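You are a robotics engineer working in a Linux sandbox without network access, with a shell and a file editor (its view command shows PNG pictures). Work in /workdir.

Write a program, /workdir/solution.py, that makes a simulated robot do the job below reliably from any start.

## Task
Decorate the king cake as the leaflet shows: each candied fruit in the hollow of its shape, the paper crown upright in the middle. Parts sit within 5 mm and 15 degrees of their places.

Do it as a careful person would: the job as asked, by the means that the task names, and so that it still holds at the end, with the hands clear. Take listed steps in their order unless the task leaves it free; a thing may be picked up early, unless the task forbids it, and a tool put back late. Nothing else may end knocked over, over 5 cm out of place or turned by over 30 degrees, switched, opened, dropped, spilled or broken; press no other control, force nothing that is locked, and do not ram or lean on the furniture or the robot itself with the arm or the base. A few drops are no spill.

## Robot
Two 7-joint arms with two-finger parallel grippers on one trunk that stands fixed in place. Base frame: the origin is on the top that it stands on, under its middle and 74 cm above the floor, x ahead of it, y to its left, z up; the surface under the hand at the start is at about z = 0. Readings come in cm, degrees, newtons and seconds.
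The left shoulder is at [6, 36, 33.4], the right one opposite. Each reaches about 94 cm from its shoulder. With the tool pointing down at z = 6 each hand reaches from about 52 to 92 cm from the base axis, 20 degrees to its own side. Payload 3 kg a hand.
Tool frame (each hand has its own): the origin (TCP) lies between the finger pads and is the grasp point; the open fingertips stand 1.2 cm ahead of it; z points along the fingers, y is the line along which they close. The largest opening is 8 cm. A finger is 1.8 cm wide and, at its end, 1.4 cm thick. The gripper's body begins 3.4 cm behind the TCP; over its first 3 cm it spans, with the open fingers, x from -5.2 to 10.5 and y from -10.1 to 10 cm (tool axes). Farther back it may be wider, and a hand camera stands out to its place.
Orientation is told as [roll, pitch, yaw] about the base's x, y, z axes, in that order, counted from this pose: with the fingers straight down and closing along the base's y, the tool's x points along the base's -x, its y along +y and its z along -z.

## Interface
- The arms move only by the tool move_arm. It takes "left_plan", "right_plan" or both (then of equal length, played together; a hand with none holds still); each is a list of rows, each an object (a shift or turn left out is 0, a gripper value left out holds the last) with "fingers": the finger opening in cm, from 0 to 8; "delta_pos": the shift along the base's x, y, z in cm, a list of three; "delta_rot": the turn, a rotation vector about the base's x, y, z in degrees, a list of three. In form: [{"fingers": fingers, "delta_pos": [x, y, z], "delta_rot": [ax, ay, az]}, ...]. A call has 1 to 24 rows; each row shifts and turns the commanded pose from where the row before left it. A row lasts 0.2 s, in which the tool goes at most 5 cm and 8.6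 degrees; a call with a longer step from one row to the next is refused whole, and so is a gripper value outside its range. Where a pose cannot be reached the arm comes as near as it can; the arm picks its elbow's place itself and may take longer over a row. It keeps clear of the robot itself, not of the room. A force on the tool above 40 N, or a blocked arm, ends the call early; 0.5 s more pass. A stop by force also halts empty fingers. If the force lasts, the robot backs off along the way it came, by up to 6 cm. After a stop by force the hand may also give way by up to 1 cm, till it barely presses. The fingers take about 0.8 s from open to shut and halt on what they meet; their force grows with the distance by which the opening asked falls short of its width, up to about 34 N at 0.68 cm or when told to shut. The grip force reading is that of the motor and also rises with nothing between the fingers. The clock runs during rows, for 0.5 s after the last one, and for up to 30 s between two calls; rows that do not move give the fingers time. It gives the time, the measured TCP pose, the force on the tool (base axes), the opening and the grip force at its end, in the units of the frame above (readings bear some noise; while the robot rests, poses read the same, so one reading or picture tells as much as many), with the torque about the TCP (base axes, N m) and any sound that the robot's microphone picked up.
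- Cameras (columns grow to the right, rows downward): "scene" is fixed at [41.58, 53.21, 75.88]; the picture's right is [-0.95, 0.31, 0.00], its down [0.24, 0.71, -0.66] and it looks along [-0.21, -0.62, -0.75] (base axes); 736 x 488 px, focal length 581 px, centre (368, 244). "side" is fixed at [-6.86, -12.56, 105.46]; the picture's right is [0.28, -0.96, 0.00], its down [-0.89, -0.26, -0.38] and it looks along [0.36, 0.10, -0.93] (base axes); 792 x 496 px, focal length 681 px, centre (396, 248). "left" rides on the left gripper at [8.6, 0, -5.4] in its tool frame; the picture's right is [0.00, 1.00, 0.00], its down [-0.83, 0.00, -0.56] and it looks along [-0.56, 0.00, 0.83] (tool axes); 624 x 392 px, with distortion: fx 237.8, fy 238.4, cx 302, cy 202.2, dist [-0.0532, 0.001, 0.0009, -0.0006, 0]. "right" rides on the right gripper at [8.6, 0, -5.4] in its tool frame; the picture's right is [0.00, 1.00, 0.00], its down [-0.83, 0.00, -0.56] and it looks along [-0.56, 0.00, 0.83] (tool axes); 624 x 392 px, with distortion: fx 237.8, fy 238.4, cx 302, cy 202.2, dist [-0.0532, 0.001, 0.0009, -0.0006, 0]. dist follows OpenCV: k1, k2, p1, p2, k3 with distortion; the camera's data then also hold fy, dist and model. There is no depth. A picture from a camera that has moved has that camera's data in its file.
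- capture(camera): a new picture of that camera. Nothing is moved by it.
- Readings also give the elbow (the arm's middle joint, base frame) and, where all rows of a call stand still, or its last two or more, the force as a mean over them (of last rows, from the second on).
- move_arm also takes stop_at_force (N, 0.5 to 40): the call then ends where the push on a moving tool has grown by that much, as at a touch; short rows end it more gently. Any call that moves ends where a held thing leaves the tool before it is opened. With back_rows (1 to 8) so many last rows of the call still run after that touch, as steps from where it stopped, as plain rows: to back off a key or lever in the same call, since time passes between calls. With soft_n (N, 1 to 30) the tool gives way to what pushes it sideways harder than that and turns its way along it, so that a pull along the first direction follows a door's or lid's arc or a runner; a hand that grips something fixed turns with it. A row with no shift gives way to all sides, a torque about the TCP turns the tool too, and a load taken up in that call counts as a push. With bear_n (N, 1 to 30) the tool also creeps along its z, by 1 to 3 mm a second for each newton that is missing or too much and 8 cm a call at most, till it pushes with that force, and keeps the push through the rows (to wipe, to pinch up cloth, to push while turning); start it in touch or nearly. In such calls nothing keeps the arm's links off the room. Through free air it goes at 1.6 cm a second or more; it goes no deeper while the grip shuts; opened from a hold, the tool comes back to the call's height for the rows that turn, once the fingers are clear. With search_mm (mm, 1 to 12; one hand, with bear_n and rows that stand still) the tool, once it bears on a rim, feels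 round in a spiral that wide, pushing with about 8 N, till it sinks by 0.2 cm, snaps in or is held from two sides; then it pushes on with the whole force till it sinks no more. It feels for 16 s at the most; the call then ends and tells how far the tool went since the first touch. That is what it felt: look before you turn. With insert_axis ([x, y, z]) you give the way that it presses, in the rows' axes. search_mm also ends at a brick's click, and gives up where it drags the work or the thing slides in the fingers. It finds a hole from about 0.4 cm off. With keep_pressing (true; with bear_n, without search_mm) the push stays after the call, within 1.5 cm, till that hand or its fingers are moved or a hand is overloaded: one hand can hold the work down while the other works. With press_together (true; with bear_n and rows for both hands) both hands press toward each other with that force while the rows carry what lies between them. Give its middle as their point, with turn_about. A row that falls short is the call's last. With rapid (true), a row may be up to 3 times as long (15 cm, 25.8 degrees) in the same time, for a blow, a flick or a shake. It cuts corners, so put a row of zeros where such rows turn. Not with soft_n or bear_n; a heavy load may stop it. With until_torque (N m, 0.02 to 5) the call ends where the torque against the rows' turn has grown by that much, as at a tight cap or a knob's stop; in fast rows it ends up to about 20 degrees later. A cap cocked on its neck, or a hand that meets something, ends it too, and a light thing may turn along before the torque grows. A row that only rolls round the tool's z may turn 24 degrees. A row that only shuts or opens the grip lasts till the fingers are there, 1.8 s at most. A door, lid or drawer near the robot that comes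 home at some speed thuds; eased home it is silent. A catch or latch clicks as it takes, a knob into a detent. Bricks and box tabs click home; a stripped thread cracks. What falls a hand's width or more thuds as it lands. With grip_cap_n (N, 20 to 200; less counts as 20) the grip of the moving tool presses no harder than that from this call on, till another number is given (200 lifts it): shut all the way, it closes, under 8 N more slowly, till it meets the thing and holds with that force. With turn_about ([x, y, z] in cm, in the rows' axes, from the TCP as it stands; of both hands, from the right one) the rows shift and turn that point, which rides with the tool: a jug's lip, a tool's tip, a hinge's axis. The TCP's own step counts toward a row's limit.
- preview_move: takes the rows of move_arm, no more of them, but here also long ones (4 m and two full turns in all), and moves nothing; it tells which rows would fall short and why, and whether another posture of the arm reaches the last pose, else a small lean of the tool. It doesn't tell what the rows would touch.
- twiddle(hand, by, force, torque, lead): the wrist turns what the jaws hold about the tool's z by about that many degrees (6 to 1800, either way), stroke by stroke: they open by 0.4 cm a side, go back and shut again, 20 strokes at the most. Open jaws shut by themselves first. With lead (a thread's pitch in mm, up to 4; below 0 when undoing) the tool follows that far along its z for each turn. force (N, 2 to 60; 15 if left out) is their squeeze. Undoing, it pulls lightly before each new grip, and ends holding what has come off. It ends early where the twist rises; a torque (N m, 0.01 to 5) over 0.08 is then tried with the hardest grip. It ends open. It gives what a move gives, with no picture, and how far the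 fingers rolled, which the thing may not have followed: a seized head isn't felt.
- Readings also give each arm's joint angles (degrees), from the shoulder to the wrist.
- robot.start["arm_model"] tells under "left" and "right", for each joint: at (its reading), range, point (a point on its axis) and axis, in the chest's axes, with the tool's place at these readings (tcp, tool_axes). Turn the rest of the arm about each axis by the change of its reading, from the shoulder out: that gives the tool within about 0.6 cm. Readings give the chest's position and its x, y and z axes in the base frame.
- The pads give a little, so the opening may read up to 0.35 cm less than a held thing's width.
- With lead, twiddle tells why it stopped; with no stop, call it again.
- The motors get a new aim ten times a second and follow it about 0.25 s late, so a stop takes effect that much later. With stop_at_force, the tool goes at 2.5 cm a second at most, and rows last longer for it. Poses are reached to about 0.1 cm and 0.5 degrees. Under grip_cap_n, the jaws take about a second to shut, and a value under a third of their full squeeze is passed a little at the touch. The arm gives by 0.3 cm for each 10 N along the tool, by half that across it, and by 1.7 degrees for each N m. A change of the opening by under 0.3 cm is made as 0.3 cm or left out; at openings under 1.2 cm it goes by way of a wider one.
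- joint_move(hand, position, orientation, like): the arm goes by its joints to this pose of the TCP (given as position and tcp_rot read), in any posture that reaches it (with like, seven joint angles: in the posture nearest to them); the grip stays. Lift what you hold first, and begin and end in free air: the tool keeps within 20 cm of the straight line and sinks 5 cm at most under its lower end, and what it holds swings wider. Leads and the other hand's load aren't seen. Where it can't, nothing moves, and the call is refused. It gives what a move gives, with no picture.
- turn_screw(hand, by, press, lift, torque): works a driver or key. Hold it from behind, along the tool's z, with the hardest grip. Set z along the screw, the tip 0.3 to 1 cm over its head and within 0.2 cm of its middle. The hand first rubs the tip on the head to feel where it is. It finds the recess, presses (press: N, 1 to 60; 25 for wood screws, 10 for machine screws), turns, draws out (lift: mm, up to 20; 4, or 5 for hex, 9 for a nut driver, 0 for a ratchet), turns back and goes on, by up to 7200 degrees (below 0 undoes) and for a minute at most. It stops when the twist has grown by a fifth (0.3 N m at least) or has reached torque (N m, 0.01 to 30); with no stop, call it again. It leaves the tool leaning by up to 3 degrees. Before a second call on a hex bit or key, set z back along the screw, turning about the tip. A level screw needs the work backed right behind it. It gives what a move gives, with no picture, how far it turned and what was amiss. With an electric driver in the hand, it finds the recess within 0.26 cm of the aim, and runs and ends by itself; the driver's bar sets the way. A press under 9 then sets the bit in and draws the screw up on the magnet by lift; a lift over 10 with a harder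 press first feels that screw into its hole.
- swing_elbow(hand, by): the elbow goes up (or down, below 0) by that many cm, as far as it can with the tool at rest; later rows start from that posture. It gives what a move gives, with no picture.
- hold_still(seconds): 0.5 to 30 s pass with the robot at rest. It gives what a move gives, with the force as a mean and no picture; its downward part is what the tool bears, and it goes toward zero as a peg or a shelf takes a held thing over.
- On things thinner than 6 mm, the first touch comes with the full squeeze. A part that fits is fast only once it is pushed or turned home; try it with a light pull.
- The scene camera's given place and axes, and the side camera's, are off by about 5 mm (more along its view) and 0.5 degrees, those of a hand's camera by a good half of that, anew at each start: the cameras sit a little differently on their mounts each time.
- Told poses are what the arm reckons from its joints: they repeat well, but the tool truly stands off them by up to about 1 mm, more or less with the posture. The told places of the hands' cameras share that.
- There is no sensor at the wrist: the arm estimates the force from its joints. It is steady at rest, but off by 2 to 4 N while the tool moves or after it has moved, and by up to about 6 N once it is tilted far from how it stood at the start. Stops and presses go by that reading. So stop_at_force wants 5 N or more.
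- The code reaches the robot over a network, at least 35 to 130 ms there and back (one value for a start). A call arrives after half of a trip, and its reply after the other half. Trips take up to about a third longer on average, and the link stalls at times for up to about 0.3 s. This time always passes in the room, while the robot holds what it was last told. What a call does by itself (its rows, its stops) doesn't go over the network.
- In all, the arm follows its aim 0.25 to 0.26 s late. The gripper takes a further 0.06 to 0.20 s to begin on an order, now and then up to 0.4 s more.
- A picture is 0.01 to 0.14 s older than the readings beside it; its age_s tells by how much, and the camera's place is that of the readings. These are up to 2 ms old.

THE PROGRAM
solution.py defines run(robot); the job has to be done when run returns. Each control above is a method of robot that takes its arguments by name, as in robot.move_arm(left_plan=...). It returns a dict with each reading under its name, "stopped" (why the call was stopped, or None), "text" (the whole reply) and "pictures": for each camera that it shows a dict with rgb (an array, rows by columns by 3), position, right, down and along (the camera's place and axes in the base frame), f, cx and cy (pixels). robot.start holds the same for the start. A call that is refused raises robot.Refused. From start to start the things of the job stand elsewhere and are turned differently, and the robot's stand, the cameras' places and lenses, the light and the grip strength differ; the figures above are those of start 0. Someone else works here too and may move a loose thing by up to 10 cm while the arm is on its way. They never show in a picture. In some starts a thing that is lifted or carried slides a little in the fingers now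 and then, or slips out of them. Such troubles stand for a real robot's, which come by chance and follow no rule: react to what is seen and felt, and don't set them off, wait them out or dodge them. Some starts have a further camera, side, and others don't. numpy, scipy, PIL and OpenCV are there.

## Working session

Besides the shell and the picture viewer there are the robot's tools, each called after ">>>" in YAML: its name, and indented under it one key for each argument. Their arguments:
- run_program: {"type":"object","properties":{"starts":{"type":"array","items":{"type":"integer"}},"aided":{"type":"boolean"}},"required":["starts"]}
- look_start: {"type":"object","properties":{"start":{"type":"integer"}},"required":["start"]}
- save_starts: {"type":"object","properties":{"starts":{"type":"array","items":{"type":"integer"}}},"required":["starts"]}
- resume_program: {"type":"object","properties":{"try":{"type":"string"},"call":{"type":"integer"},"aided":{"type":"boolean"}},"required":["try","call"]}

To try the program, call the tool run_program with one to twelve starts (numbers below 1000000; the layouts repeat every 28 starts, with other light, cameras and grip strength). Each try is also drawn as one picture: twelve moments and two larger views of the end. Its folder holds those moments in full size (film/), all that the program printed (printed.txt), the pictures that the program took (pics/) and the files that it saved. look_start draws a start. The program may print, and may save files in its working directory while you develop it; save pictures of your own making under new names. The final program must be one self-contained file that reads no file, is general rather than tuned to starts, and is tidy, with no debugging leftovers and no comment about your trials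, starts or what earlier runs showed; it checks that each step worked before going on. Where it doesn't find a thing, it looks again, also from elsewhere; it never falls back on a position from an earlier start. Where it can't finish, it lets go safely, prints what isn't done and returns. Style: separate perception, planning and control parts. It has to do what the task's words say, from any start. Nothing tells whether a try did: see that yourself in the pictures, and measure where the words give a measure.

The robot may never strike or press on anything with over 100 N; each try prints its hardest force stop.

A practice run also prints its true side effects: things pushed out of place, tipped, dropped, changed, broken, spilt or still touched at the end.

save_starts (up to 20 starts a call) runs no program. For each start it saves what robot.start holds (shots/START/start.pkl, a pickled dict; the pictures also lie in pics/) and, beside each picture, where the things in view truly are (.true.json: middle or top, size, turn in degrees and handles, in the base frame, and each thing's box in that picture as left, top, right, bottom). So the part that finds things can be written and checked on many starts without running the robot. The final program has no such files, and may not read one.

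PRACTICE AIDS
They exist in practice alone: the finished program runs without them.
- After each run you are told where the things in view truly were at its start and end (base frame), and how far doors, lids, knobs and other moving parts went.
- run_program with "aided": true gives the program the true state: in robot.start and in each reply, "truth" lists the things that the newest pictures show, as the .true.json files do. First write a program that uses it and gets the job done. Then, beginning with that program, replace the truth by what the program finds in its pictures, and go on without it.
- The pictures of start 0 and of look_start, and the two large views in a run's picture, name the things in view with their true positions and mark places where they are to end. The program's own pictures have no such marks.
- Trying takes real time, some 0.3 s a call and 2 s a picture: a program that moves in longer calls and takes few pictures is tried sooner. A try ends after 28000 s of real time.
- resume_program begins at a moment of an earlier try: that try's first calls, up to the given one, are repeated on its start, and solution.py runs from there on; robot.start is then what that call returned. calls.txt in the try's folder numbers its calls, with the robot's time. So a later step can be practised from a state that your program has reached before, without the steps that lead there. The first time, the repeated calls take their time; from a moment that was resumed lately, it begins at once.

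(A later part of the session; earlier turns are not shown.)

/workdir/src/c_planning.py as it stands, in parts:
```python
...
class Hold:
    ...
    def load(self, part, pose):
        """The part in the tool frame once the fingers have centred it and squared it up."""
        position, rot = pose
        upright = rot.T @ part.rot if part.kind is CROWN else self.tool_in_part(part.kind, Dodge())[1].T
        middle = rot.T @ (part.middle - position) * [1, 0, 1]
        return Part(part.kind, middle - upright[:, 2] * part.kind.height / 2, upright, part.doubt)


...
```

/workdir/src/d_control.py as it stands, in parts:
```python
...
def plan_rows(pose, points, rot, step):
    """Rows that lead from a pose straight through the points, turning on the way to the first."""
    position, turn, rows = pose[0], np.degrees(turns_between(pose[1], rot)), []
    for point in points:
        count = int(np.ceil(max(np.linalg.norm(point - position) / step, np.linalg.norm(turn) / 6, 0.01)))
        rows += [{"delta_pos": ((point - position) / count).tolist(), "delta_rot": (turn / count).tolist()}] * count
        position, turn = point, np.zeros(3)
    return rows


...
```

>>> run_program:
  starts: [246,247,248,249,250,251,252,253,254,255,256,257]

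```text
start 246: the program ran to its end; ended at 357 s after 288 calls; force stops 0; side effects: none; picture: runs/063_start246/film.png
truly, at the start (base frame, cm): candied orange middle [32.2, 32.1, 1.2], turned 12.0 degrees; candied cherry middle [22.8, -26.0, 1.4], turned -17.0 degrees; candied pumpkin strip middle [37.4, 25.1, 1.1], turned 4.0 degrees; candied fig middle [34.6, -20.1, 1.8], turned -26.0 degrees; candied orange middle [28.5, -26.4, 1.2], turned 19.0 degrees; candied cherry middle [43.3, 31.2, 1.4], turned 14.0 degrees; candied pumpkin strip middle [22.9, -19.3, 1.1], turned 22.0 degrees; candied fig middle [31.1, 25.7, 1.8], turned -20.0 degrees; candied orange middle [42.8, 24.5, 1.2], turned -21.0 degrees; candied cherry middle [37.8, 31.4, 1.4], turned -7.0 degrees; candied pumpkin strip middle [34.3, -26.6, 1.1], turned -25.0 degrees; candied fig middle [28.9, -19.6, 1.8], turned 15.0 degrees; paper crown middle [36.0, -39.8, 2.0], turned 139.0 degrees; leaflet middle [61.0, 3.3, 13.3], turned -87.0 degrees; fruit dish middle [28.5, -23.0, 0.6], turned -92.0 degrees; fruit dish middle [37.5, 28.3, 0.6], turned -95.0 degrees
truly, at the end (base frame, cm): candied orange middle [25.5, 1.9, 5.6], turned 0.0 degrees; candied cherry middle [40.8, -2.1, 5.8], turned -31.0 degrees; candied pumpkin strip middle [29.6, 9.0, 5.6], turned -60.0 degrees; candied fig middle [33.8, -6.3, 6.2], turned 4.0 degrees; candied orange middle [37.7, 9.1, 5.6], turned 61.0 degrees; candied cherry middle [26.5, -2.2, 5.8], turned -45.0 degrees; candied pumpkin strip middle [29.7, -5.1, 5.6], turned 60.0 degrees; candied fig middle [26.6, 5.9, 6.2], turned -50.0 degrees; candied orange middle [37.9, -5.3, 5.6], turned -59.0 degrees; candied cherry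 middle [33.6, 10.1, 5.8], turned -36.0 degrees; candied pumpkin strip middle [41.9, 2.0, 5.6], turned 1.0 degrees; candied fig middle [40.7, 6.0, 6.2], turned 45.0 degrees; paper crown middle [33.9, 2.1, 2.4], turned -166.0 degrees; cinnamon shaker middle [34.7, 55.5, 4.1], turned -90.0 degrees; leaflet middle [57.1, 79.0, 13.3], turned -90.0 degrees; silver sieve middle [34.2, 65.0, 1.2], turned -90.0 degrees
The cake is decorated.

start 247: the program ran to its end; ended at 433 s after 310 calls; force stops 0; side effects: none; picture: runs/063_start247/film.png
truly, at the start (base frame, cm): candied orange middle [22.0, 32.3, 1.2], turned -13.0 degrees; candied cherry middle [27.6, -33.6, 1.4], turned -3.0 degrees; candied pumpkin strip middle [23.8, 23.7, 1.1], turned -21.0 degrees; candied fig middle [37.7, -25.1, 1.8], turned -13.0 degrees; candied orange middle [33.3, -32.6, 1.2], turned 33.0 degrees; candied cherry middle [31.7, 26.8, 1.4], turned -10.0 degrees; candied pumpkin strip middle [26.1, -27.1, 1.1], turned 35.0 degrees; candied fig middle [18.4, 26.9, 1.8], turned -45.0 degrees; candied orange middle [28.4, 20.9, 1.2], turned -46.0 degrees; candied cherry middle [26.8, 29.3, 1.4], turned -31.0 degrees; candied pumpkin strip middle [39.0, -31.5, 1.1], turned -11.0 degrees; candied fig middle [32.0, -26.0, 1.8], turned 28.0 degrees; paper crown middle [3.1, -12.6, 2.0], turned -156.0 degrees; leaflet middle [57.4, 5.8, 13.3], turned -93.0 degrees; king cake middle [28.7, -3.0, 2.8], turned -90.0 degrees; fruit dish middle [25.2, 26.6, 0.6], turned -120.0 degrees
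truly, at the end (base frame, cm): candied orange middle [20.5, -3.1, 5.6], turned 1.0 degrees; candied cherry middle [35.8, -7.1, 5.8], turned 27.0 degrees; candied pumpkin strip middle [24.6, 4.0, 5.6], turned -60.0 degrees; candied fig middle [28.7, -11.1, 6.2], turned 3.0 degrees; candied orange middle [32.7, 4.0, 5.6], turned 59.0 degrees; candied cherry middle [21.6, -7.2, 5.8], turned -57.0 degrees; candied pumpkin strip middle [36.9, -3.0, 5.6], turned 0.0 degrees; candied fig middle [21.5, 1.1, 6.2], turned -74.0 degrees; candied orange middle [32.9, -10.2, 5.6], turned -65.0 degrees; candied cherry middle [28.7, 5.2, 5.8], turned -60.0 degrees; candied pumpkin strip middle [24.7, -10.1, 5.6], turned 60.0 degrees; candied fig middle [35.9, 1.0, 6.2], turned 43.0 degrees; paper crown middle [28.9, -3.0, 2.4], turned -75.0 degrees; leaflet middle [52.1, 74.0, 13.3], turned -90.0 degrees; cinnamon shaker middle [29.7, 50.5, 4.1], turned -90.0 degrees; silver sieve middle [29.2, 60.0, 1.2], turned -90.0 degrees
The cake is decorated.

start 248: the program ran to its end; ended at 378 s after 285 calls; force stops 0; side effects: none; picture: runs/063_start248/film.png
truly, at the start (base frame, cm): candied orange middle [20.3, 11.6, 1.2], turned 17.0 degrees; candied cherry middle [33.2, -45.2, 1.4], turned -17.0 degrees; candied pumpkin strip middle [26.1, 5.1, 1.1], turned 9.0 degrees; candied fig middle [45.1, -39.4, 1.8], turned -26.0 degrees; candied orange middle [39.0, -45.6, 1.2], turned 19.0 degrees; candied cherry middle [31.5, 11.7, 1.4], turned 19.0 degrees; candied pumpkin strip middle [33.4, -38.5, 1.1], turned 21.0 degrees; candied fig middle [19.9, 5.2, 1.8], turned -15.0 degrees; candied orange middle [31.6, 5.0, 1.2], turned -16.0 degrees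; candied cherry middle [26.0, 11.4, 1.4], turned -2.0 degrees; candied pumpkin strip middle [44.8, -45.8, 1.1], turned -25.0 degrees; candied fig middle [39.4, -38.8, 1.8], turned 15.0 degrees; paper crown middle [23.1, -58.7, 2.0], turned 21.0 degrees; leaflet middle [62.2, -20.4, 13.3], turned -92.0 degrees; king cake middle [33.7, -18.0, 2.8], turned -90.0 degrees; fruit dish middle [39.0, -42.2, 0.6], turned -92.0 degrees
truly, at the end (base frame, cm): candied orange middle [37.8, -25.1, 5.6], turned -59.0 degrees; candied cherry middle [26.7, -22.1, 5.8], turned 45.0 degrees; candied pumpkin strip middle [29.6, -10.9, 5.6], turned -60.0 degrees; candied fig middle [40.8, -13.9, 6.2], turned 49.0 degrees; candied orange middle [37.8, -11.0, 5.6], turned 63.0 degrees; candied cherry middle [40.8, -22.0, 5.8], turned -28.0 degrees; candied pumpkin strip middle [29.7, -25.1, 5.6], turned 60.0 degrees; candied fig middle [26.5, -13.8, 6.2], turned -31.0 degrees; candied orange middle [25.4, -18.0, 5.6], turned 0.0 degrees; candied cherry middle [33.7, -9.9, 5.8], turned -30.0 degrees; candied pumpkin strip middle [42.0, -18.0, 5.6], turned 0.0 degrees; candied fig middle [33.7, -26.3, 6.2], turned 15.0 degrees; paper crown middle [33.8, -17.9, 2.4], turned 105.0 degrees; cinnamon shaker middle [34.7, 35.5, 4.1], turned -90.0 degrees; leaflet middle [57.0, 59.0, 13.3], turned -90.0 degrees; silver sieve middle [34.2, 45.0, 1.2], turned -90.0 degrees
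The cake is decorated.

start 249: the program ran to its end; ended at 352 s after 286 calls; force stops 0; side effects: none; picture: runs/063_start249/film.png
truly, at the start (base frame, cm): candied orange middle [22.3, 24.1, 1.2], turned 9.0 degrees; candied cherry middle [31.3, -39.4, 1.4], turned -14.0 degrees; candied pumpkin strip middle [27.1, 16.8, 1.1], turned 0.0 degrees; candied fig middle [42.8, -33.0, 1.8], turned -24.0 degrees; candied orange middle [37.0, -39.4, 1.2], turned 21.0 degrees; candied cherry middle [33.4, 22.5, 1.4], turned 11.0 degrees; candied pumpkin strip middle [31.1, -32.6, 1.1], turned 24.0 degrees; candied fig middle [20.9, 17.8, 1.8], turned -24.0 degrees; candied orange middle [32.5, 15.8, 1.2], turned -24.0 degrees; candied cherry middle [27.8, 23.1, 1.4], turned -10.0 degrees; candied pumpkin strip middle [42.8, -39.5, 1.1], turned -23.0 degrees; candied fig middle [37.1, -32.7, 1.8], turned 17.0 degrees; paper crown middle [38.5, -54.8, 2.0], turned 33.0 degrees; leaflet middle [60.1, -8.3, 13.3], turned -89.0 degrees; fruit dish middle [36.8, -36.1, 0.6], turned -90.0 degrees; king cake middle [33.7, -8.0, 2.8], turned -90.0 degrees
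truly, at the end (base frame, cm): candied orange middle [25.5, -8.0, 5.6], turned -1.0 degrees; candied cherry middle [26.8, -12.1, 5.8], turned 46.0 degrees; candied pumpkin strip middle [29.6, -0.9, 5.6], turned -60.0 degrees; candied fig middle [26.6, -4.0, 6.2], turned 21.0 degrees; candied orange middle [37.8, -1.0, 5.6], turned 61.0 degrees; candied cherry middle [40.9, -12.1, 5.8], turned -47.0 degrees; candied pumpkin strip middle [29.6, -15.2, 5.6], turned 60.0 degrees; candied fig middle [40.8, -3.9, 6.2], turned -53.0 degrees; candied orange middle [37.8, -15.0, 5.6], turned -59.0 degrees; candied cherry middle [33.6, 0.1, 5.8], turned -42.0 degrees; candied pumpkin strip middle [41.8, -8.0, 5.6], turned 0.0 degrees; candied fig middle [33.7, -16.3, 6.2], turned 17.0 degrees; paper crown middle [33.7, -7.9, 2.4], turned 108.0 degrees; leaflet middle [57.0, 69.0, 13.3], turned -90.0 degrees; cinnamon shaker middle [34.7, 45.5, 4.1], turned -90.0 degrees; silver sieve middle [34.2, 55.0, 1.2], turned -90.0 degrees
The cake is decorated.

start 250: the program ran to its end; ended at 373 s after 298 calls; force stops 0; side effects: none; picture: runs/063_start250/film.png
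truly, at the start (base frame, cm): candied orange middle [25.7, 30.7, 1.2], turned 30.0 degrees; candied cherry middle [28.3, -25.7, 1.4], turned -11.0 degrees; candied pumpkin strip middle [32.8, 25.7, 1.1], turned 21.0 degrees; candied fig middle [39.4, -18.6, 1.8], turned -20.0 degrees; candied orange middle [34.0, -25.4, 1.2], turned 25.0 degrees; candied cherry middle [36.6, 33.3, 1.4], turned 32.0 degrees; candied pumpkin strip middle [27.7, -19.0, 1.1], turned 28.0 degrees; candied fig middle [26.7, 24.4, 1.8], turned -2.0 degrees; candied orange middle [38.2, 26.8, 1.2], turned -3.0 degrees; candied cherry middle [31.3, 31.8, 1.4], turned 11.0 degrees; candied pumpkin strip middle [39.8, -25.1, 1.1], turned -19.0 degrees; candied fig middle [33.7, -18.7, 1.8], turned 21.0 degrees; paper crown middle [49.7, -37.4, 2.0], turned 135.0 degrees; leaflet middle [63.1, -2.9, 13.3], turned -90.0 degrees; fruit dish middle [33.6, -22.1, 0.6], turned -86.0 degrees; king cake middle [33.7, 2.0, 2.8], turned -90.0 degrees
truly, at the end (base frame, cm): candied orange middle [25.6, 1.9, 5.6], turned 7.0 degrees; candied cherry middle [40.8, -2.1, 5.8], turned 4.0 degrees; candied pumpkin strip middle [29.6, 9.1, 5.6], turned -60.0 degrees; candied fig middle [33.8, -6.3, 6.2], turned -5.0 degrees; candied orange middle [37.8, 9.1, 5.6], turned 58.0 degrees; candied cherry middle [33.7, 10.2, 5.8], turned 2.0 degrees; candied pumpkin strip middle [41.9, 2.0, 5.6], turned 0.0 degrees; candied fig middle [26.6, 6.1, 6.2], turned -33.0 degrees; candied orange middle [37.8, -5.1, 5.6], turned -60.0 degrees; candied cherry middle [26.6, -2.1, 5.8], turned -33.0 degrees; candied pumpkin strip middle [29.6, -5.1, 5.6], turned 60.0 degrees; candied fig middle [40.8, 6.0, 6.2],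 turned 35.0 degrees; paper crown middle [33.6, 2.0, 2.4], turned -165.0 degrees; cinnamon shaker middle [34.7, 55.5, 4.1], turned -90.0 degrees; leaflet middle [57.1, 79.0, 13.3], turned -90.0 degrees; silver sieve middle [34.2, 65.0, 1.2], turned -90.0 degrees
Trying again: the left arm has no clear route.
The cake is decorated.

start 251: the program ran to its end; ended at 355 s after 279 calls; force stops 0; side effects: none; picture: runs/063_start251/film.png
truly, at the start (base frame, cm): candied orange middle [34.0, 32.4, 1.2], turned 3.0 degrees; candied cherry middle [23.3, -30.0, 1.4], turned -24.0 degrees; candied pumpkin strip middle [38.0, 24.6, 1.1], turned -6.0 degrees; candied fig middle [35.7, -25.7, 1.8], turned -34.0 degrees; candied orange middle [28.9, -31.1, 1.2], turned 12.0 degrees; candied cherry middle [44.9, 29.6, 1.4], turned 5.0 degrees; candied pumpkin strip middle [24.2, -23.3, 1.1], turned 14.0 degrees; candied fig middle [32.0, 26.3, 1.8], turned -30.0 degrees; candied orange middle [43.3, 23.1, 1.2], turned -30.0 degrees; candied cherry middle [39.4, 30.8, 1.4], turned -16.0 degrees; candied pumpkin strip middle [34.7, -32.1, 1.1], turned -32.0 degrees; candied fig middle [30.2, -24.4, 1.8], turned 7.0 degrees; paper crown middle [50.0, -30.7, 2.0], turned 109.0 degrees; leaflet middle [63.2, -2.1, 13.3], turned -90.0 degrees; fruit dish middle [38.6, 27.7, 0.6], turned -105.0 degrees
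truly, at the end (base frame, cm): candied orange middle [25.5, 1.9, 5.6], turned 0.0 degrees; candied cherry middle [40.8, -2.2, 5.8], turned -37.0 degrees; candied pumpkin strip middle [29.6, 9.1, 5.6], turned -59.0 degrees; candied fig middle [26.7, 6.1, 6.2], turned -2.0 degrees; candied orange middle [37.7, 9.0, 5.6], turned 61.0 degrees; candied cherry middle [26.5, -2.3, 5.8], turned -41.0 degrees; candied pumpkin strip middle [41.9, 2.0, 5.6], turned 1.0 degrees; candied fig middle [40.8, 6.2, 6.2], turned -45.0 degrees; candied orange middle [37.9, -5.0, 5.6], turned -60.0 degrees; candied cherry middle [33.6, 10.2, 5.8], turned -60.0 degrees; candied pumpkin strip middle [29.6, -5.2, 5.6], turned 61.0 degrees; candied fig middle [33.9, -6.3, 6.2], turned 22.0 degrees; paper crown middle [33.7, 2.1, 2.4], turned 164.0 degrees; cinnamon shaker middle [34.7, 55.5, 4.1], turned -90.0 degrees; silver sieve middle [34.2, 65.0, 1.2], turned -90.0 degrees; brown cap middle [25.2, 56.0, 0.8], turned 90.0 degrees
The cake is decorated.

start 252: the program ran to its end; ended at 433 s after 317 calls; force stops 0; side effects: none; picture: runs/063_start252/film.png
truly, at the start (base frame, cm): candied orange middle [25.5, 19.3, 1.2], turned 29.0 degrees; candied cherry middle [29.9, -40.5, 1.4], turned -3.0 degrees; candied pumpkin strip middle [32.5, 14.2, 1.1], turned 21.0 degrees; candied fig middle [40.0, -31.9, 1.8], turned -13.0 degrees; candied orange middle [35.6, -39.4, 1.2], turned 33.0 degrees; candied cherry middle [36.5, 21.8, 1.4], turned 31.0 degrees; candied pumpkin strip middle [28.4, -33.9, 1.1], turned 35.0 degrees; candied fig middle [26.4, 13.0, 1.8], turned -3.0 degrees; candied orange middle [37.9, 15.2, 1.2], turned -4.0 degrees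; candied cherry middle [31.1, 20.4, 1.4], turned 11.0 degrees; candied pumpkin strip middle [41.3, -38.3, 1.1], turned -11.0 degrees; candied fig middle [34.3, -32.8, 1.8], turned 28.0 degrees; paper crown middle [19.9, -57.4, 2.0], turned 5.0 degrees; leaflet middle [61.4, -4.1, 13.3], turned -94.0 degrees; fruit dish middle [34.7, -36.1, 0.6], turned -78.0 degrees; king cake middle [33.7, -8.0, 2.8], turned -90.0 degrees
truly, at the end (base frame, cm): candied orange middle [25.5, -8.0, 5.6], turned -1.0 degrees; candied cherry middle [26.7, -12.1, 5.8], turned 58.0 degrees; candied pumpkin strip middle [29.6, -1.0, 5.6], turned -60.0 degrees; candied fig middle [26.6, -3.9, 6.2], turned 78.0 degrees; candied orange middle [37.8, -0.9, 5.6], turned 60.0 degrees; candied cherry middle [33.6, 0.2, 5.8], turned 2.0 degrees; candied pumpkin strip middle [29.6, -15.1, 5.6], turned 61.0 degrees; candied fig middle [40.8, -3.9, 6.2], turned -48.0 degrees; candied orange middle [37.9, -15.1, 5.6], turned -59.0 degrees; candied cherry middle [40.7, -12.1, 5.8], turned -35.0 degrees; candied pumpkin strip middle [42.0, -7.9, 5.6], turned 0.0 degrees; candied fig middle [33.8, -16.1, 6.2], turned 44.0 degrees; paper crown middle [33.7, -8.0, 2.4], turned -16.0 degrees; leaflet middle [57.0, 69.0, 13.3], turned -90.0 degrees; cinnamon shaker middle [34.7, 45.5, 4.1], turned -90.0 degrees; silver sieve middle [34.2, 55.0, 1.2], turned -90.0 degrees
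The cake is decorated.

start 253: the program ran to its end; ended at 398 s after 292 calls; force stops 0; side effects: none; picture: runs/063_start253/film.png
truly, at the start (base frame, cm): candied orange middle [20.3, 22.9, 1.2], turned 3.0 degrees; candied cherry middle [22.2, -36.5, 1.4], turned -18.0 degrees; candied pumpkin strip middle [24.3, 15.2, 1.1], turned -6.0 degrees; candied fig middle [34.2, -30.9, 1.8], turned -28.0 degrees; candied orange middle [28.0, -36.9, 1.2], turned 17.0 degrees; candied cherry middle [31.2, 20.2, 1.4], turned 5.0 degrees; candied pumpkin strip middle [22.5, -29.7, 1.1], turned 20.0 degrees; candied fig middle [18.3, 16.9, 1.8], turned -30.0 degrees; candied orange middle [29.6, 13.7, 1.2], turned -30.0 degrees; candied cherry middle [25.7, 21.4, 1.4], turned -16.0 degrees; candied pumpkin strip middle [33.8, -37.3, 1.1], turned -26.0 degrees; candied fig middle [28.5, -30.2, 1.8], turned 13.0 degrees; paper crown middle [39.9, -49.4, 2.0], turned 37.0 degrees; leaflet middle [59.0, -12.0, 13.3], turned -89.0 degrees; fruit dish middle [28.0, -33.6, 0.6], turned -93.0 degrees; king cake middle [33.7, -8.0, 2.8], turned -90.0 degrees
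truly, at the end (base frame, cm): candied orange middle [25.5, -8.0, 5.6], turned -1.0 degrees; candied cherry middle [26.6, -12.2, 5.8], turned 42.0 degrees; candied pumpkin strip middle [41.9, -7.9, 5.6], turned 0.0 degrees; candied fig middle [33.8, -16.2, 6.2], turned -12.0 degrees; candied orange middle [37.8, -0.9, 5.6], turned 60.0 degrees; candied cherry middle [40.7, -12.1, 5.8], turned -40.0 degrees; candied pumpkin strip middle [29.6, -0.8, 5.6], turned -60.0 degrees; candied fig middle [26.6, -3.9, 6.2], turned -30.0 degrees; candied orange middle [37.9, -15.1, 5.6], turned -61.0 degrees; candied cherry middle [33.7, 0.3, 5.8], turned -46.0 degrees; candied pumpkin strip middle [29.7, -15.0, 5.6], turned 60.0 degrees; candied fig middle [40.8, -3.8, 6.2], turned 89.0 degrees; paper crown middle [33.6, -7.9, 2.4], turned 104.0 degrees; leaflet middle [57.0, 69.0, 13.3], turned -90.0 degrees; cinnamon shaker middle [34.7, 45.5, 4.1], turned -90.0 degrees; silver sieve middle [34.2, 55.0, 1.2], turned -90.0 degrees
The cake is decorated.

start 254: the program ran to its end; ended at 382 s after 285 calls; force stops 0; side effects: none; picture: runs/063_start254/film.png
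truly, at the start (base frame, cm): candied orange middle [32.0, 39.1, 1.2], turned 3.0 degrees; candied cherry middle [17.0, -20.7, 1.4], turned -31.0 degrees; candied pumpkin strip middle [36.1, 31.4, 1.1], turned -6.0 degrees; candied fig middle [29.9, -18.0, 1.8], turned -41.0 degrees; candied orange middle [22.4, -22.5, 1.2], turned 4.0 degrees; candied cherry middle [42.9, 36.5, 1.4], turned 5.0 degrees; candied pumpkin strip middle [18.8, -14.2, 1.1], turned 7.0 degrees; candied fig middle [30.0, 33.0, 1.8], turned -29.0 degrees; candied orange middle [41.4, 30.0, 1.2], turned -30.0 degrees; candied cherry middle [37.5, 37.6, 1.4], turned -16.0 degrees; candied pumpkin strip middle [28.0, -24.2, 1.1], turned -40.0 degrees; candied fig middle [24.5, -16.0, 1.8], turned 0.0 degrees; paper crown middle [26.8, -40.7, 2.0], turned -1.0 degrees; leaflet middle [61.7, 8.6, 13.3], turned -93.0 degrees; fruit dish middle [36.7, 34.6, 0.6], turned -105.0 degrees; king cake middle [33.7, 7.0, 2.8], turned -90.0 degrees
truly, at the end (base frame, cm): candied orange middle [37.9, -0.1, 5.6], turned -61.0 degrees; candied pumpkin strip middle [29.6, 14.0, 5.6], turned -60.0 degrees; candied fig middle [40.9, 11.1, 6.2], turned -56.0 degrees; candied orange middle [25.5, 6.9, 5.6], turned 0.0 degrees; candied cherry middle [40.9, 2.8, 5.8], turned -41.0 degrees; candied pumpkin strip middle [42.0, 7.0, 5.6], turned 0.0 degrees; candied fig middle [26.7, 11.0, 6.2], turned -89.0 degrees; candied orange middle [37.8, 14.1, 5.6], turned -120.0 degrees; candied cherry middle [33.8, 15.1, 5.8], turned -61.0 degrees; candied pumpkin strip middle [29.7, 0.0, 5.6], turned -119.0 degrees; candied fig middle [33.9, -1.3, 6.3], turned -33.0 degrees; paper crown middle [33.7, 6.9, 2.4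], turned 31.0 degrees; cinnamon shaker middle [34.7, 60.5, 4.1], turned -90.0 degrees; brown cap middle [25.2, 61.0, 0.8], turned 90.0 degrees; screw ring middle [25.2, 69.5, 0.7], turned 90.0 degrees; shaker caddy middle [29.2, 84.0, 1.9], turned -90.0 degrees
The cake is decorated.

start 255: the program ran to its end; ended at 499 s after 339 calls; force stops 0; side effects: none; picture: runs/063_start255/film.png
truly, at the start (base frame, cm): candied orange middle [19.8, 30.1, 1.2], turned 38.0 degrees; candied cherry middle [28.1, -26.6, 1.4], turned -11.0 degrees; candied pumpkin strip middle [27.5, 26.1, 1.1], turned 29.0 degrees; candied fig middle [39.2, -19.5, 1.8], turned -20.0 degrees; candied orange middle [33.9, -26.3, 1.2], turned 25.0 degrees; candied cherry middle [30.3, 34.1, 1.4], turned 40.0 degrees; candied pumpkin strip middle [27.5, -19.9, 1.1], turned 27.0 degrees; candied fig middle [21.6, 23.9, 1.8], turned 5.0 degrees; candied orange middle [32.7, 27.8, 1.2], turned 5.0 degrees; candied cherry middle [25.1, 31.9, 1.4], turned 19.0 degrees; candied pumpkin strip middle [39.7, -26.0, 1.1], turned -19.0 degrees; candied fig middle [33.5, -19.5, 1.8], turned 21.0 degrees; paper crown middle [9.2, -14.8, 2.0], turned -113.0 degrees; leaflet middle [61.4, -7.6, 13.3], turned -88.0 degrees; king cake middle [33.7, 2.0, 2.8], turned -90.0 degrees; fruit dish middle [26.2, 29.0, 0.6], turned -70.0 degrees
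truly, at the end (base frame, cm): candied orange middle [25.5, 1.9, 5.6], turned 179.0 degrees; candied cherry middle [40.9, -2.2, 5.8], turned 20.0 degrees; candied pumpkin strip middle [29.6, 9.2, 5.6], turned -60.0 degrees; candied fig middle [33.8, -6.3, 6.2], turned -5.0 degrees; candied orange middle [37.7, 9.1, 5.6], turned 57.0 degrees; candied cherry middle [33.7, 10.2, 5.8], turned 10.0 degrees; candied pumpkin strip middle [29.6, -5.2, 5.6], turned 60.0 degrees; candied fig middle [26.6, 6.0, 6.2], turned -24.0 degrees; candied orange middle [37.9, -5.0, 5.6], turned -61.0 degrees; candied cherry middle [26.7, -2.2, 5.8], turned -10.0 degrees; candied pumpkin strip middle [41.9, 2.0, 5.6], turned 1.0 degrees; candied fig middle [40.9, 6.1, 6.2], turned 51.0 degrees; paper crown middle [33.8, 1.9, 2.4], turned -163.0 degrees; cinnamon shaker middle [34.7, 55.5, 4.1], turned -90.0 degrees; leaflet middle [57.0, 79.0, 13.3], turned -90.0 degrees; brown cap middle [25.2, 56.0, 0.8], turned 90.0 degrees
Trying again: the left arm has no clear route.
The cake is decorated.

start 256: the program ran to its end; ended at 354 s after 296 calls; force stops 0; side effects: none; picture: runs/063_start256/film.png
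truly, at the start (base frame, cm): candied orange middle [28.9, 34.1, 1.2], turned 0.0 degrees; candied cherry middle [30.1, -25.0, 1.4], turned -19.0 degrees; candied pumpkin strip middle [32.5, 26.2, 1.1], turned -9.0 degrees; candied fig middle [42.2, -19.6, 1.8], turned -29.0 degrees; candied orange middle [35.8, -25.6, 1.2], turned 16.0 degrees; candied cherry middle [39.6, 30.9, 1.4], turned 2.0 degrees; candied pumpkin strip middle [30.5, -18.3, 1.1], turned 19.0 degrees; candied fig middle [26.6, 28.2, 1.8], turned -33.0 degrees; candied orange middle [37.7, 24.5, 1.2], turned -33.0 degrees; candied cherry middle [34.3, 32.3, 1.4], turned -19.0 degrees; candied pumpkin strip middle [41.6, -26.1, 1.1], turned -28.0 degrees; candied fig middle [36.5, -18.8, 1.8], turned 12.0 degrees; paper crown middle [35.8, -38.7, 2.0], turned -174.0 degrees; leaflet middle [62.2, 3.0, 13.3], turned -89.0 degrees; fruit dish middle [36.0, -22.2, 0.6], turned -95.0 degrees; king cake middle [33.7, 2.0, 2.8], turned -90.0 degrees
truly, at the end (base frame, cm): candied orange middle [25.5, 1.9, 5.6], turned -1.0 degrees; candied cherry middle [40.8, -2.1, 5.8], turned -5.0 degrees; candied pumpkin strip middle [29.6, 9.0, 5.6], turned -60.0 degrees; candied fig middle [33.8, -6.2, 6.2], turned 3.0 degrees; candied orange middle [37.8, 9.1, 5.6], turned 61.0 degrees; candied cherry middle [26.5, -2.1, 5.8], turned -57.0 degrees; candied pumpkin strip middle [29.6, -5.1, 5.6], turned 60.0 degrees; candied fig middle [26.6, 6.0, 6.2], turned -48.0 degrees; candied orange middle [37.8, -5.2, 5.6], turned -59.0 degrees; candied cherry middle [33.7, 10.2, 5.8], turned -46.0 degrees; candied pumpkin strip middle [41.9, 2.0, 5.6], turned 0.0 degrees; candied fig middle [40.7, 6.2, 6.2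], turned 26.0 degrees; paper crown middle [33.6, 1.8, 2.4], turned -119.0 degrees; cinnamon shaker middle [34.7, 55.5, 4.1], turned -90.0 degrees; silver sieve middle [34.2, 65.0, 1.2], turned -90.0 degrees; brown cap middle [25.2, 56.0, 0.8], turned 90.0 degrees
Trying again: the right hand has lost its part.
The cake is decorated.

start 257: the program ran to its end; ended at 371 s after 287 calls; force stops 0; side effects: none; picture: runs/063_start257/film.png
truly, at the start (base frame, cm): candied orange middle [22.2, 30.5, 1.2], turned 20.0 degrees; candied cherry middle [19.2, -28.6, 1.4], turned -14.0 degrees; candied pumpkin strip middle [28.3, 24.3, 1.1], turned 12.0 degrees; candied fig middle [30.8, -22.2, 1.8], turned -24.0 degrees; candied orange middle [25.0, -28.6, 1.2], turned 21.0 degrees; candied cherry middle [33.4, 31.2, 1.4], turned 23.0 degrees; candied pumpkin strip middle [19.0, -21.8, 1.1], turned 24.0 degrees; candied fig middle [22.1, 24.1, 1.8], turned -12.0 degrees; candied orange middle [33.8, 24.5, 1.2], turned -13.0 degrees; candied cherry middle [27.8, 30.7, 1.4], turned 2.0 degrees; candied pumpkin strip middle [30.8, -28.6, 1.1], turned -23.0 degrees; candied fig middle [25.1, -21.9, 1.8], turned 17.0 degrees; paper crown middle [43.4, -27.0, 2.0], turned 2.0 degrees; leaflet middle [61.5, -2.2, 13.3], turned -95.0 degrees; king cake middle [33.7, 2.0, 2.8], turned -90.0 degrees; fruit dish middle [28.0, 27.5, 0.6], turned -87.0 degrees
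truly, at the end (base frame, cm): candied orange middle [25.4, 1.9, 5.6], turned 1.0 degrees; candied cherry middle [26.7, -2.2, 5.8], turned 16.0 degrees; candied pumpkin strip middle [29.5, 9.1, 5.6], turned -59.0 degrees; candied fig middle [40.8, 6.1, 6.2], turned -38.0 degrees; candied orange middle [37.6, 9.1, 5.6], turned 68.0 degrees; candied cherry middle [40.7, -2.0, 5.8], turned 12.0 degrees; candied pumpkin strip middle [29.6, -5.2, 5.6], turned 60.0 degrees; candied fig middle [26.5, 6.1, 6.2], turned -27.0 degrees; candied orange middle [37.9, -5.1, 5.6], turned -60.0 degrees; candied cherry middle [33.5, 10.2, 5.8], turned -29.0 degrees; candied pumpkin strip middle [41.8, 2.0, 5.6], turned 0.0 degrees; candied fig middle [33.7, -6.3, 6.2], turned 32.0 degrees; paper crown middle [33.7, 1.9, 2.4], turned 45.0 degrees; cinnamon shaker middle [34.7, 55.5, 4.1], turned -90.0 degrees; brown cap middle [25.2, 56.0, 0.8], turned 90.0 degrees; screw ring middle [25.2, 64.5, 0.7], turned 90.0 degrees
The cake is decorated.
```

View /workdir/runs/063_start254/film.png

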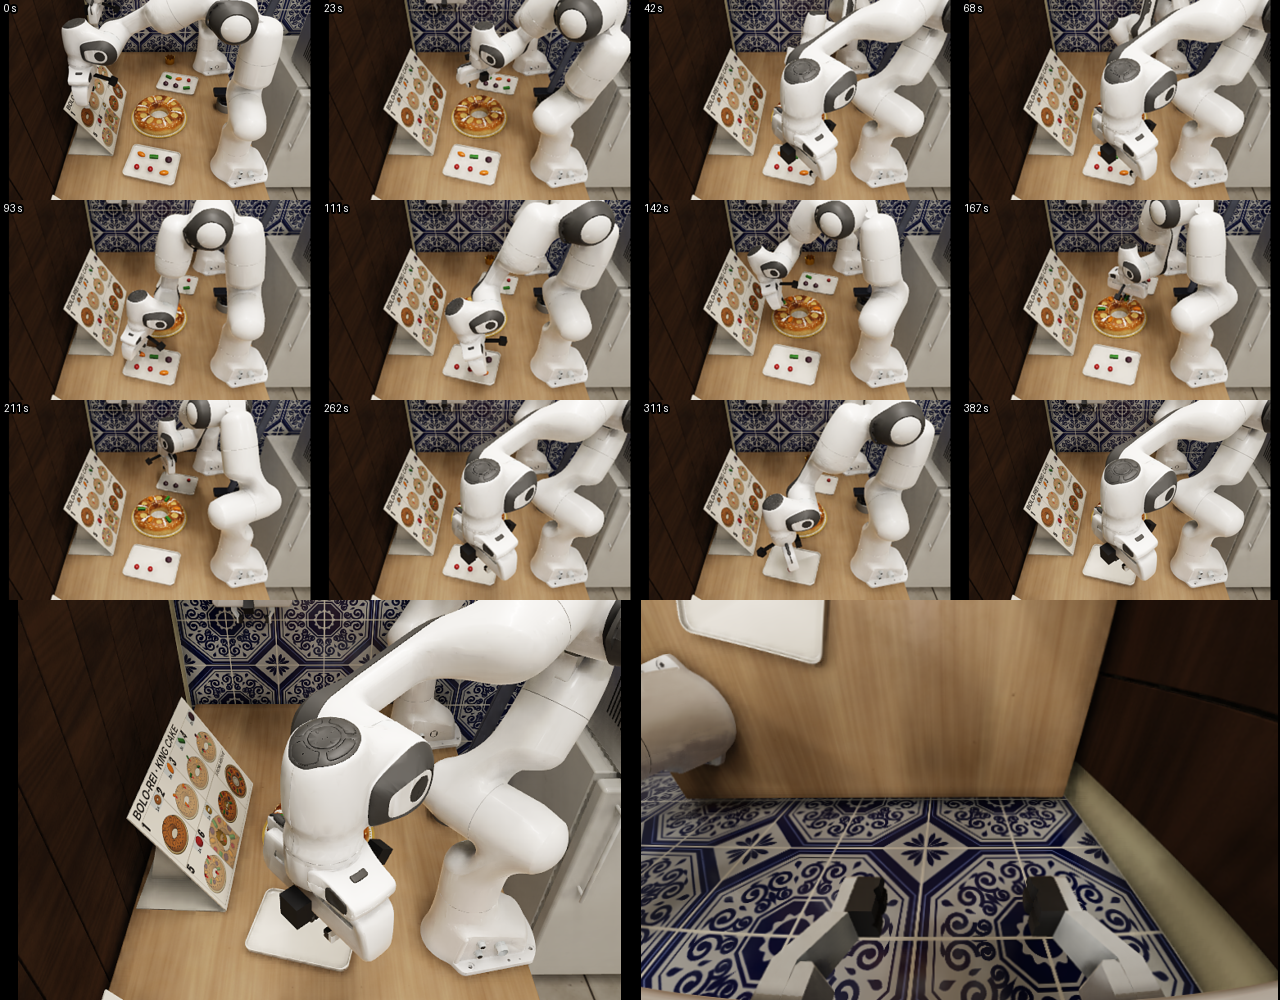

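```bash
cd /workdir && ls runs/063_start254 runs/063_start254/film; ls runs/063_start254/pics | tail -5; head -c 1500 runs/063_start255/calls.txt
```

```text
runs/063_start254:
calls.txt
film
film.png
pics
printed.txt
solution.py

runs/063_start254/film:
00_0s.png
01_23s.png
02_42s.png
03_68s.png
04_93s.png
05_111s.png
06_142s.png
07_167s.png
08_211s.png
09_262s.png
10_311s.png
11_382s.png
316_right.png
320_right.json
320_right.png
322_right.json
322_right.png
1 1.2 s move_arm
2 1.3 s capture
3 2.0 s move_arm
4 2.1 s capture
5 4.1 s joint_move
6 6.4 s joint_move
7 6.5 s capture
8 6.6 s capture
9 6.6 s capture
10 6.7 s capture
11 10.2 s joint_move
12 10.2 s capture
13 14.4 s joint_move
14 17.5 s joint_move
15 17.6 s capture
16 22.8 s joint_move
17 22.8 s capture
18 29.3 s joint_move
19 29.3 s capture
20 32.0 s joint_move
21 33.7 s joint_move
22 36.7 s joint_move
23 36.7 s capture
24 42.1 s joint_move
25 42.2 s capture
26 48.8 s joint_move
27 48.9 s capture
28 52.0 s joint_move
29 55.0 s joint_move
30 57.1 s joint_move
31 57.2 s capture
32 59.4 s joint_move
33 61.6 s joint_move
34 65.4 s joint_move
35 65.5 s capture
36 71.6 s move_arm
37 76.5 s joint_move
38 76.6 s capture
39 78.3 s move_arm
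40 78.4 s capture
41 81.8 s move_arm
42 81.8 s capture
43 83.0 s move_arm
44 84.6 s move_arm
45 84.6 s capture
46 86.9 s joint_move
47 87.0 s capture
48 88.2 s move_arm
49 88.2 s capture
50 89.5 s move_arm
51 91.0 s move_arm
52 92.1 s move_arm
53 92.2 s capture
54 96.8 s joint_move
55 100.7 s joint_move
56 101.9 s move_arm
57 103.6 s joint_move
58 105.3 s joint_move
59 105.4 s capture
60 107.5 s move_arm
61 107.6 s capture
62 110.7 s move_arm
63 110.7 s capture
64 111.9 s move_arm
65 113.5 s move_arm
66 113.5 s capture
67 115.8 s joint_move
68 115.9 s capture
69 117.1 s move_arm
70 117.2 s capture
71 118.4 s move_arm
72 119.4 s move_arm
73 120.5 s move_arm
74 120.6 s capture
75 125.3 s move_arm
76 128.3 s joint_move
77 128.3 s capture
78 129.9 s 
```

```bash
cd /workdir && python3 - <<'E'
import glob,cv2,numpy as np,json,os
tiles=[]
for s in range(246,258):
    d=f'runs/063_start{s}/pics'
    fs=sorted(glob.glob(d+'/*.png'))
    f=fs[-1]
    # find the last picture that looks at the cake from above
    for f in fs[::-1]:
        im=cv2.imread(f); j=json.load(open(f[:-4]+'.json'))
        if ('left' in f or 'right' in f) and 22<j['position'][2]<34: break
    h,w=im.shape[:2]
    c=im[max(0,h//2-175):h//2+135,w//2-165:w//2+145]
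    c=cv2.resize(c,(400,400),interpolation=cv2.INTER_CUBIC)
    cv2.putText(c,f'{s} {os.path.basename(f)}',(4,16),0,0.5,(255,255,255),1)
    tiles.append(c)
cv2.imwrite('/tmp/ends.png',np.vstack([np.hstack(tiles[i:i+4]) for i in (0,4,8)]))
E
```

```text
(no output)
```

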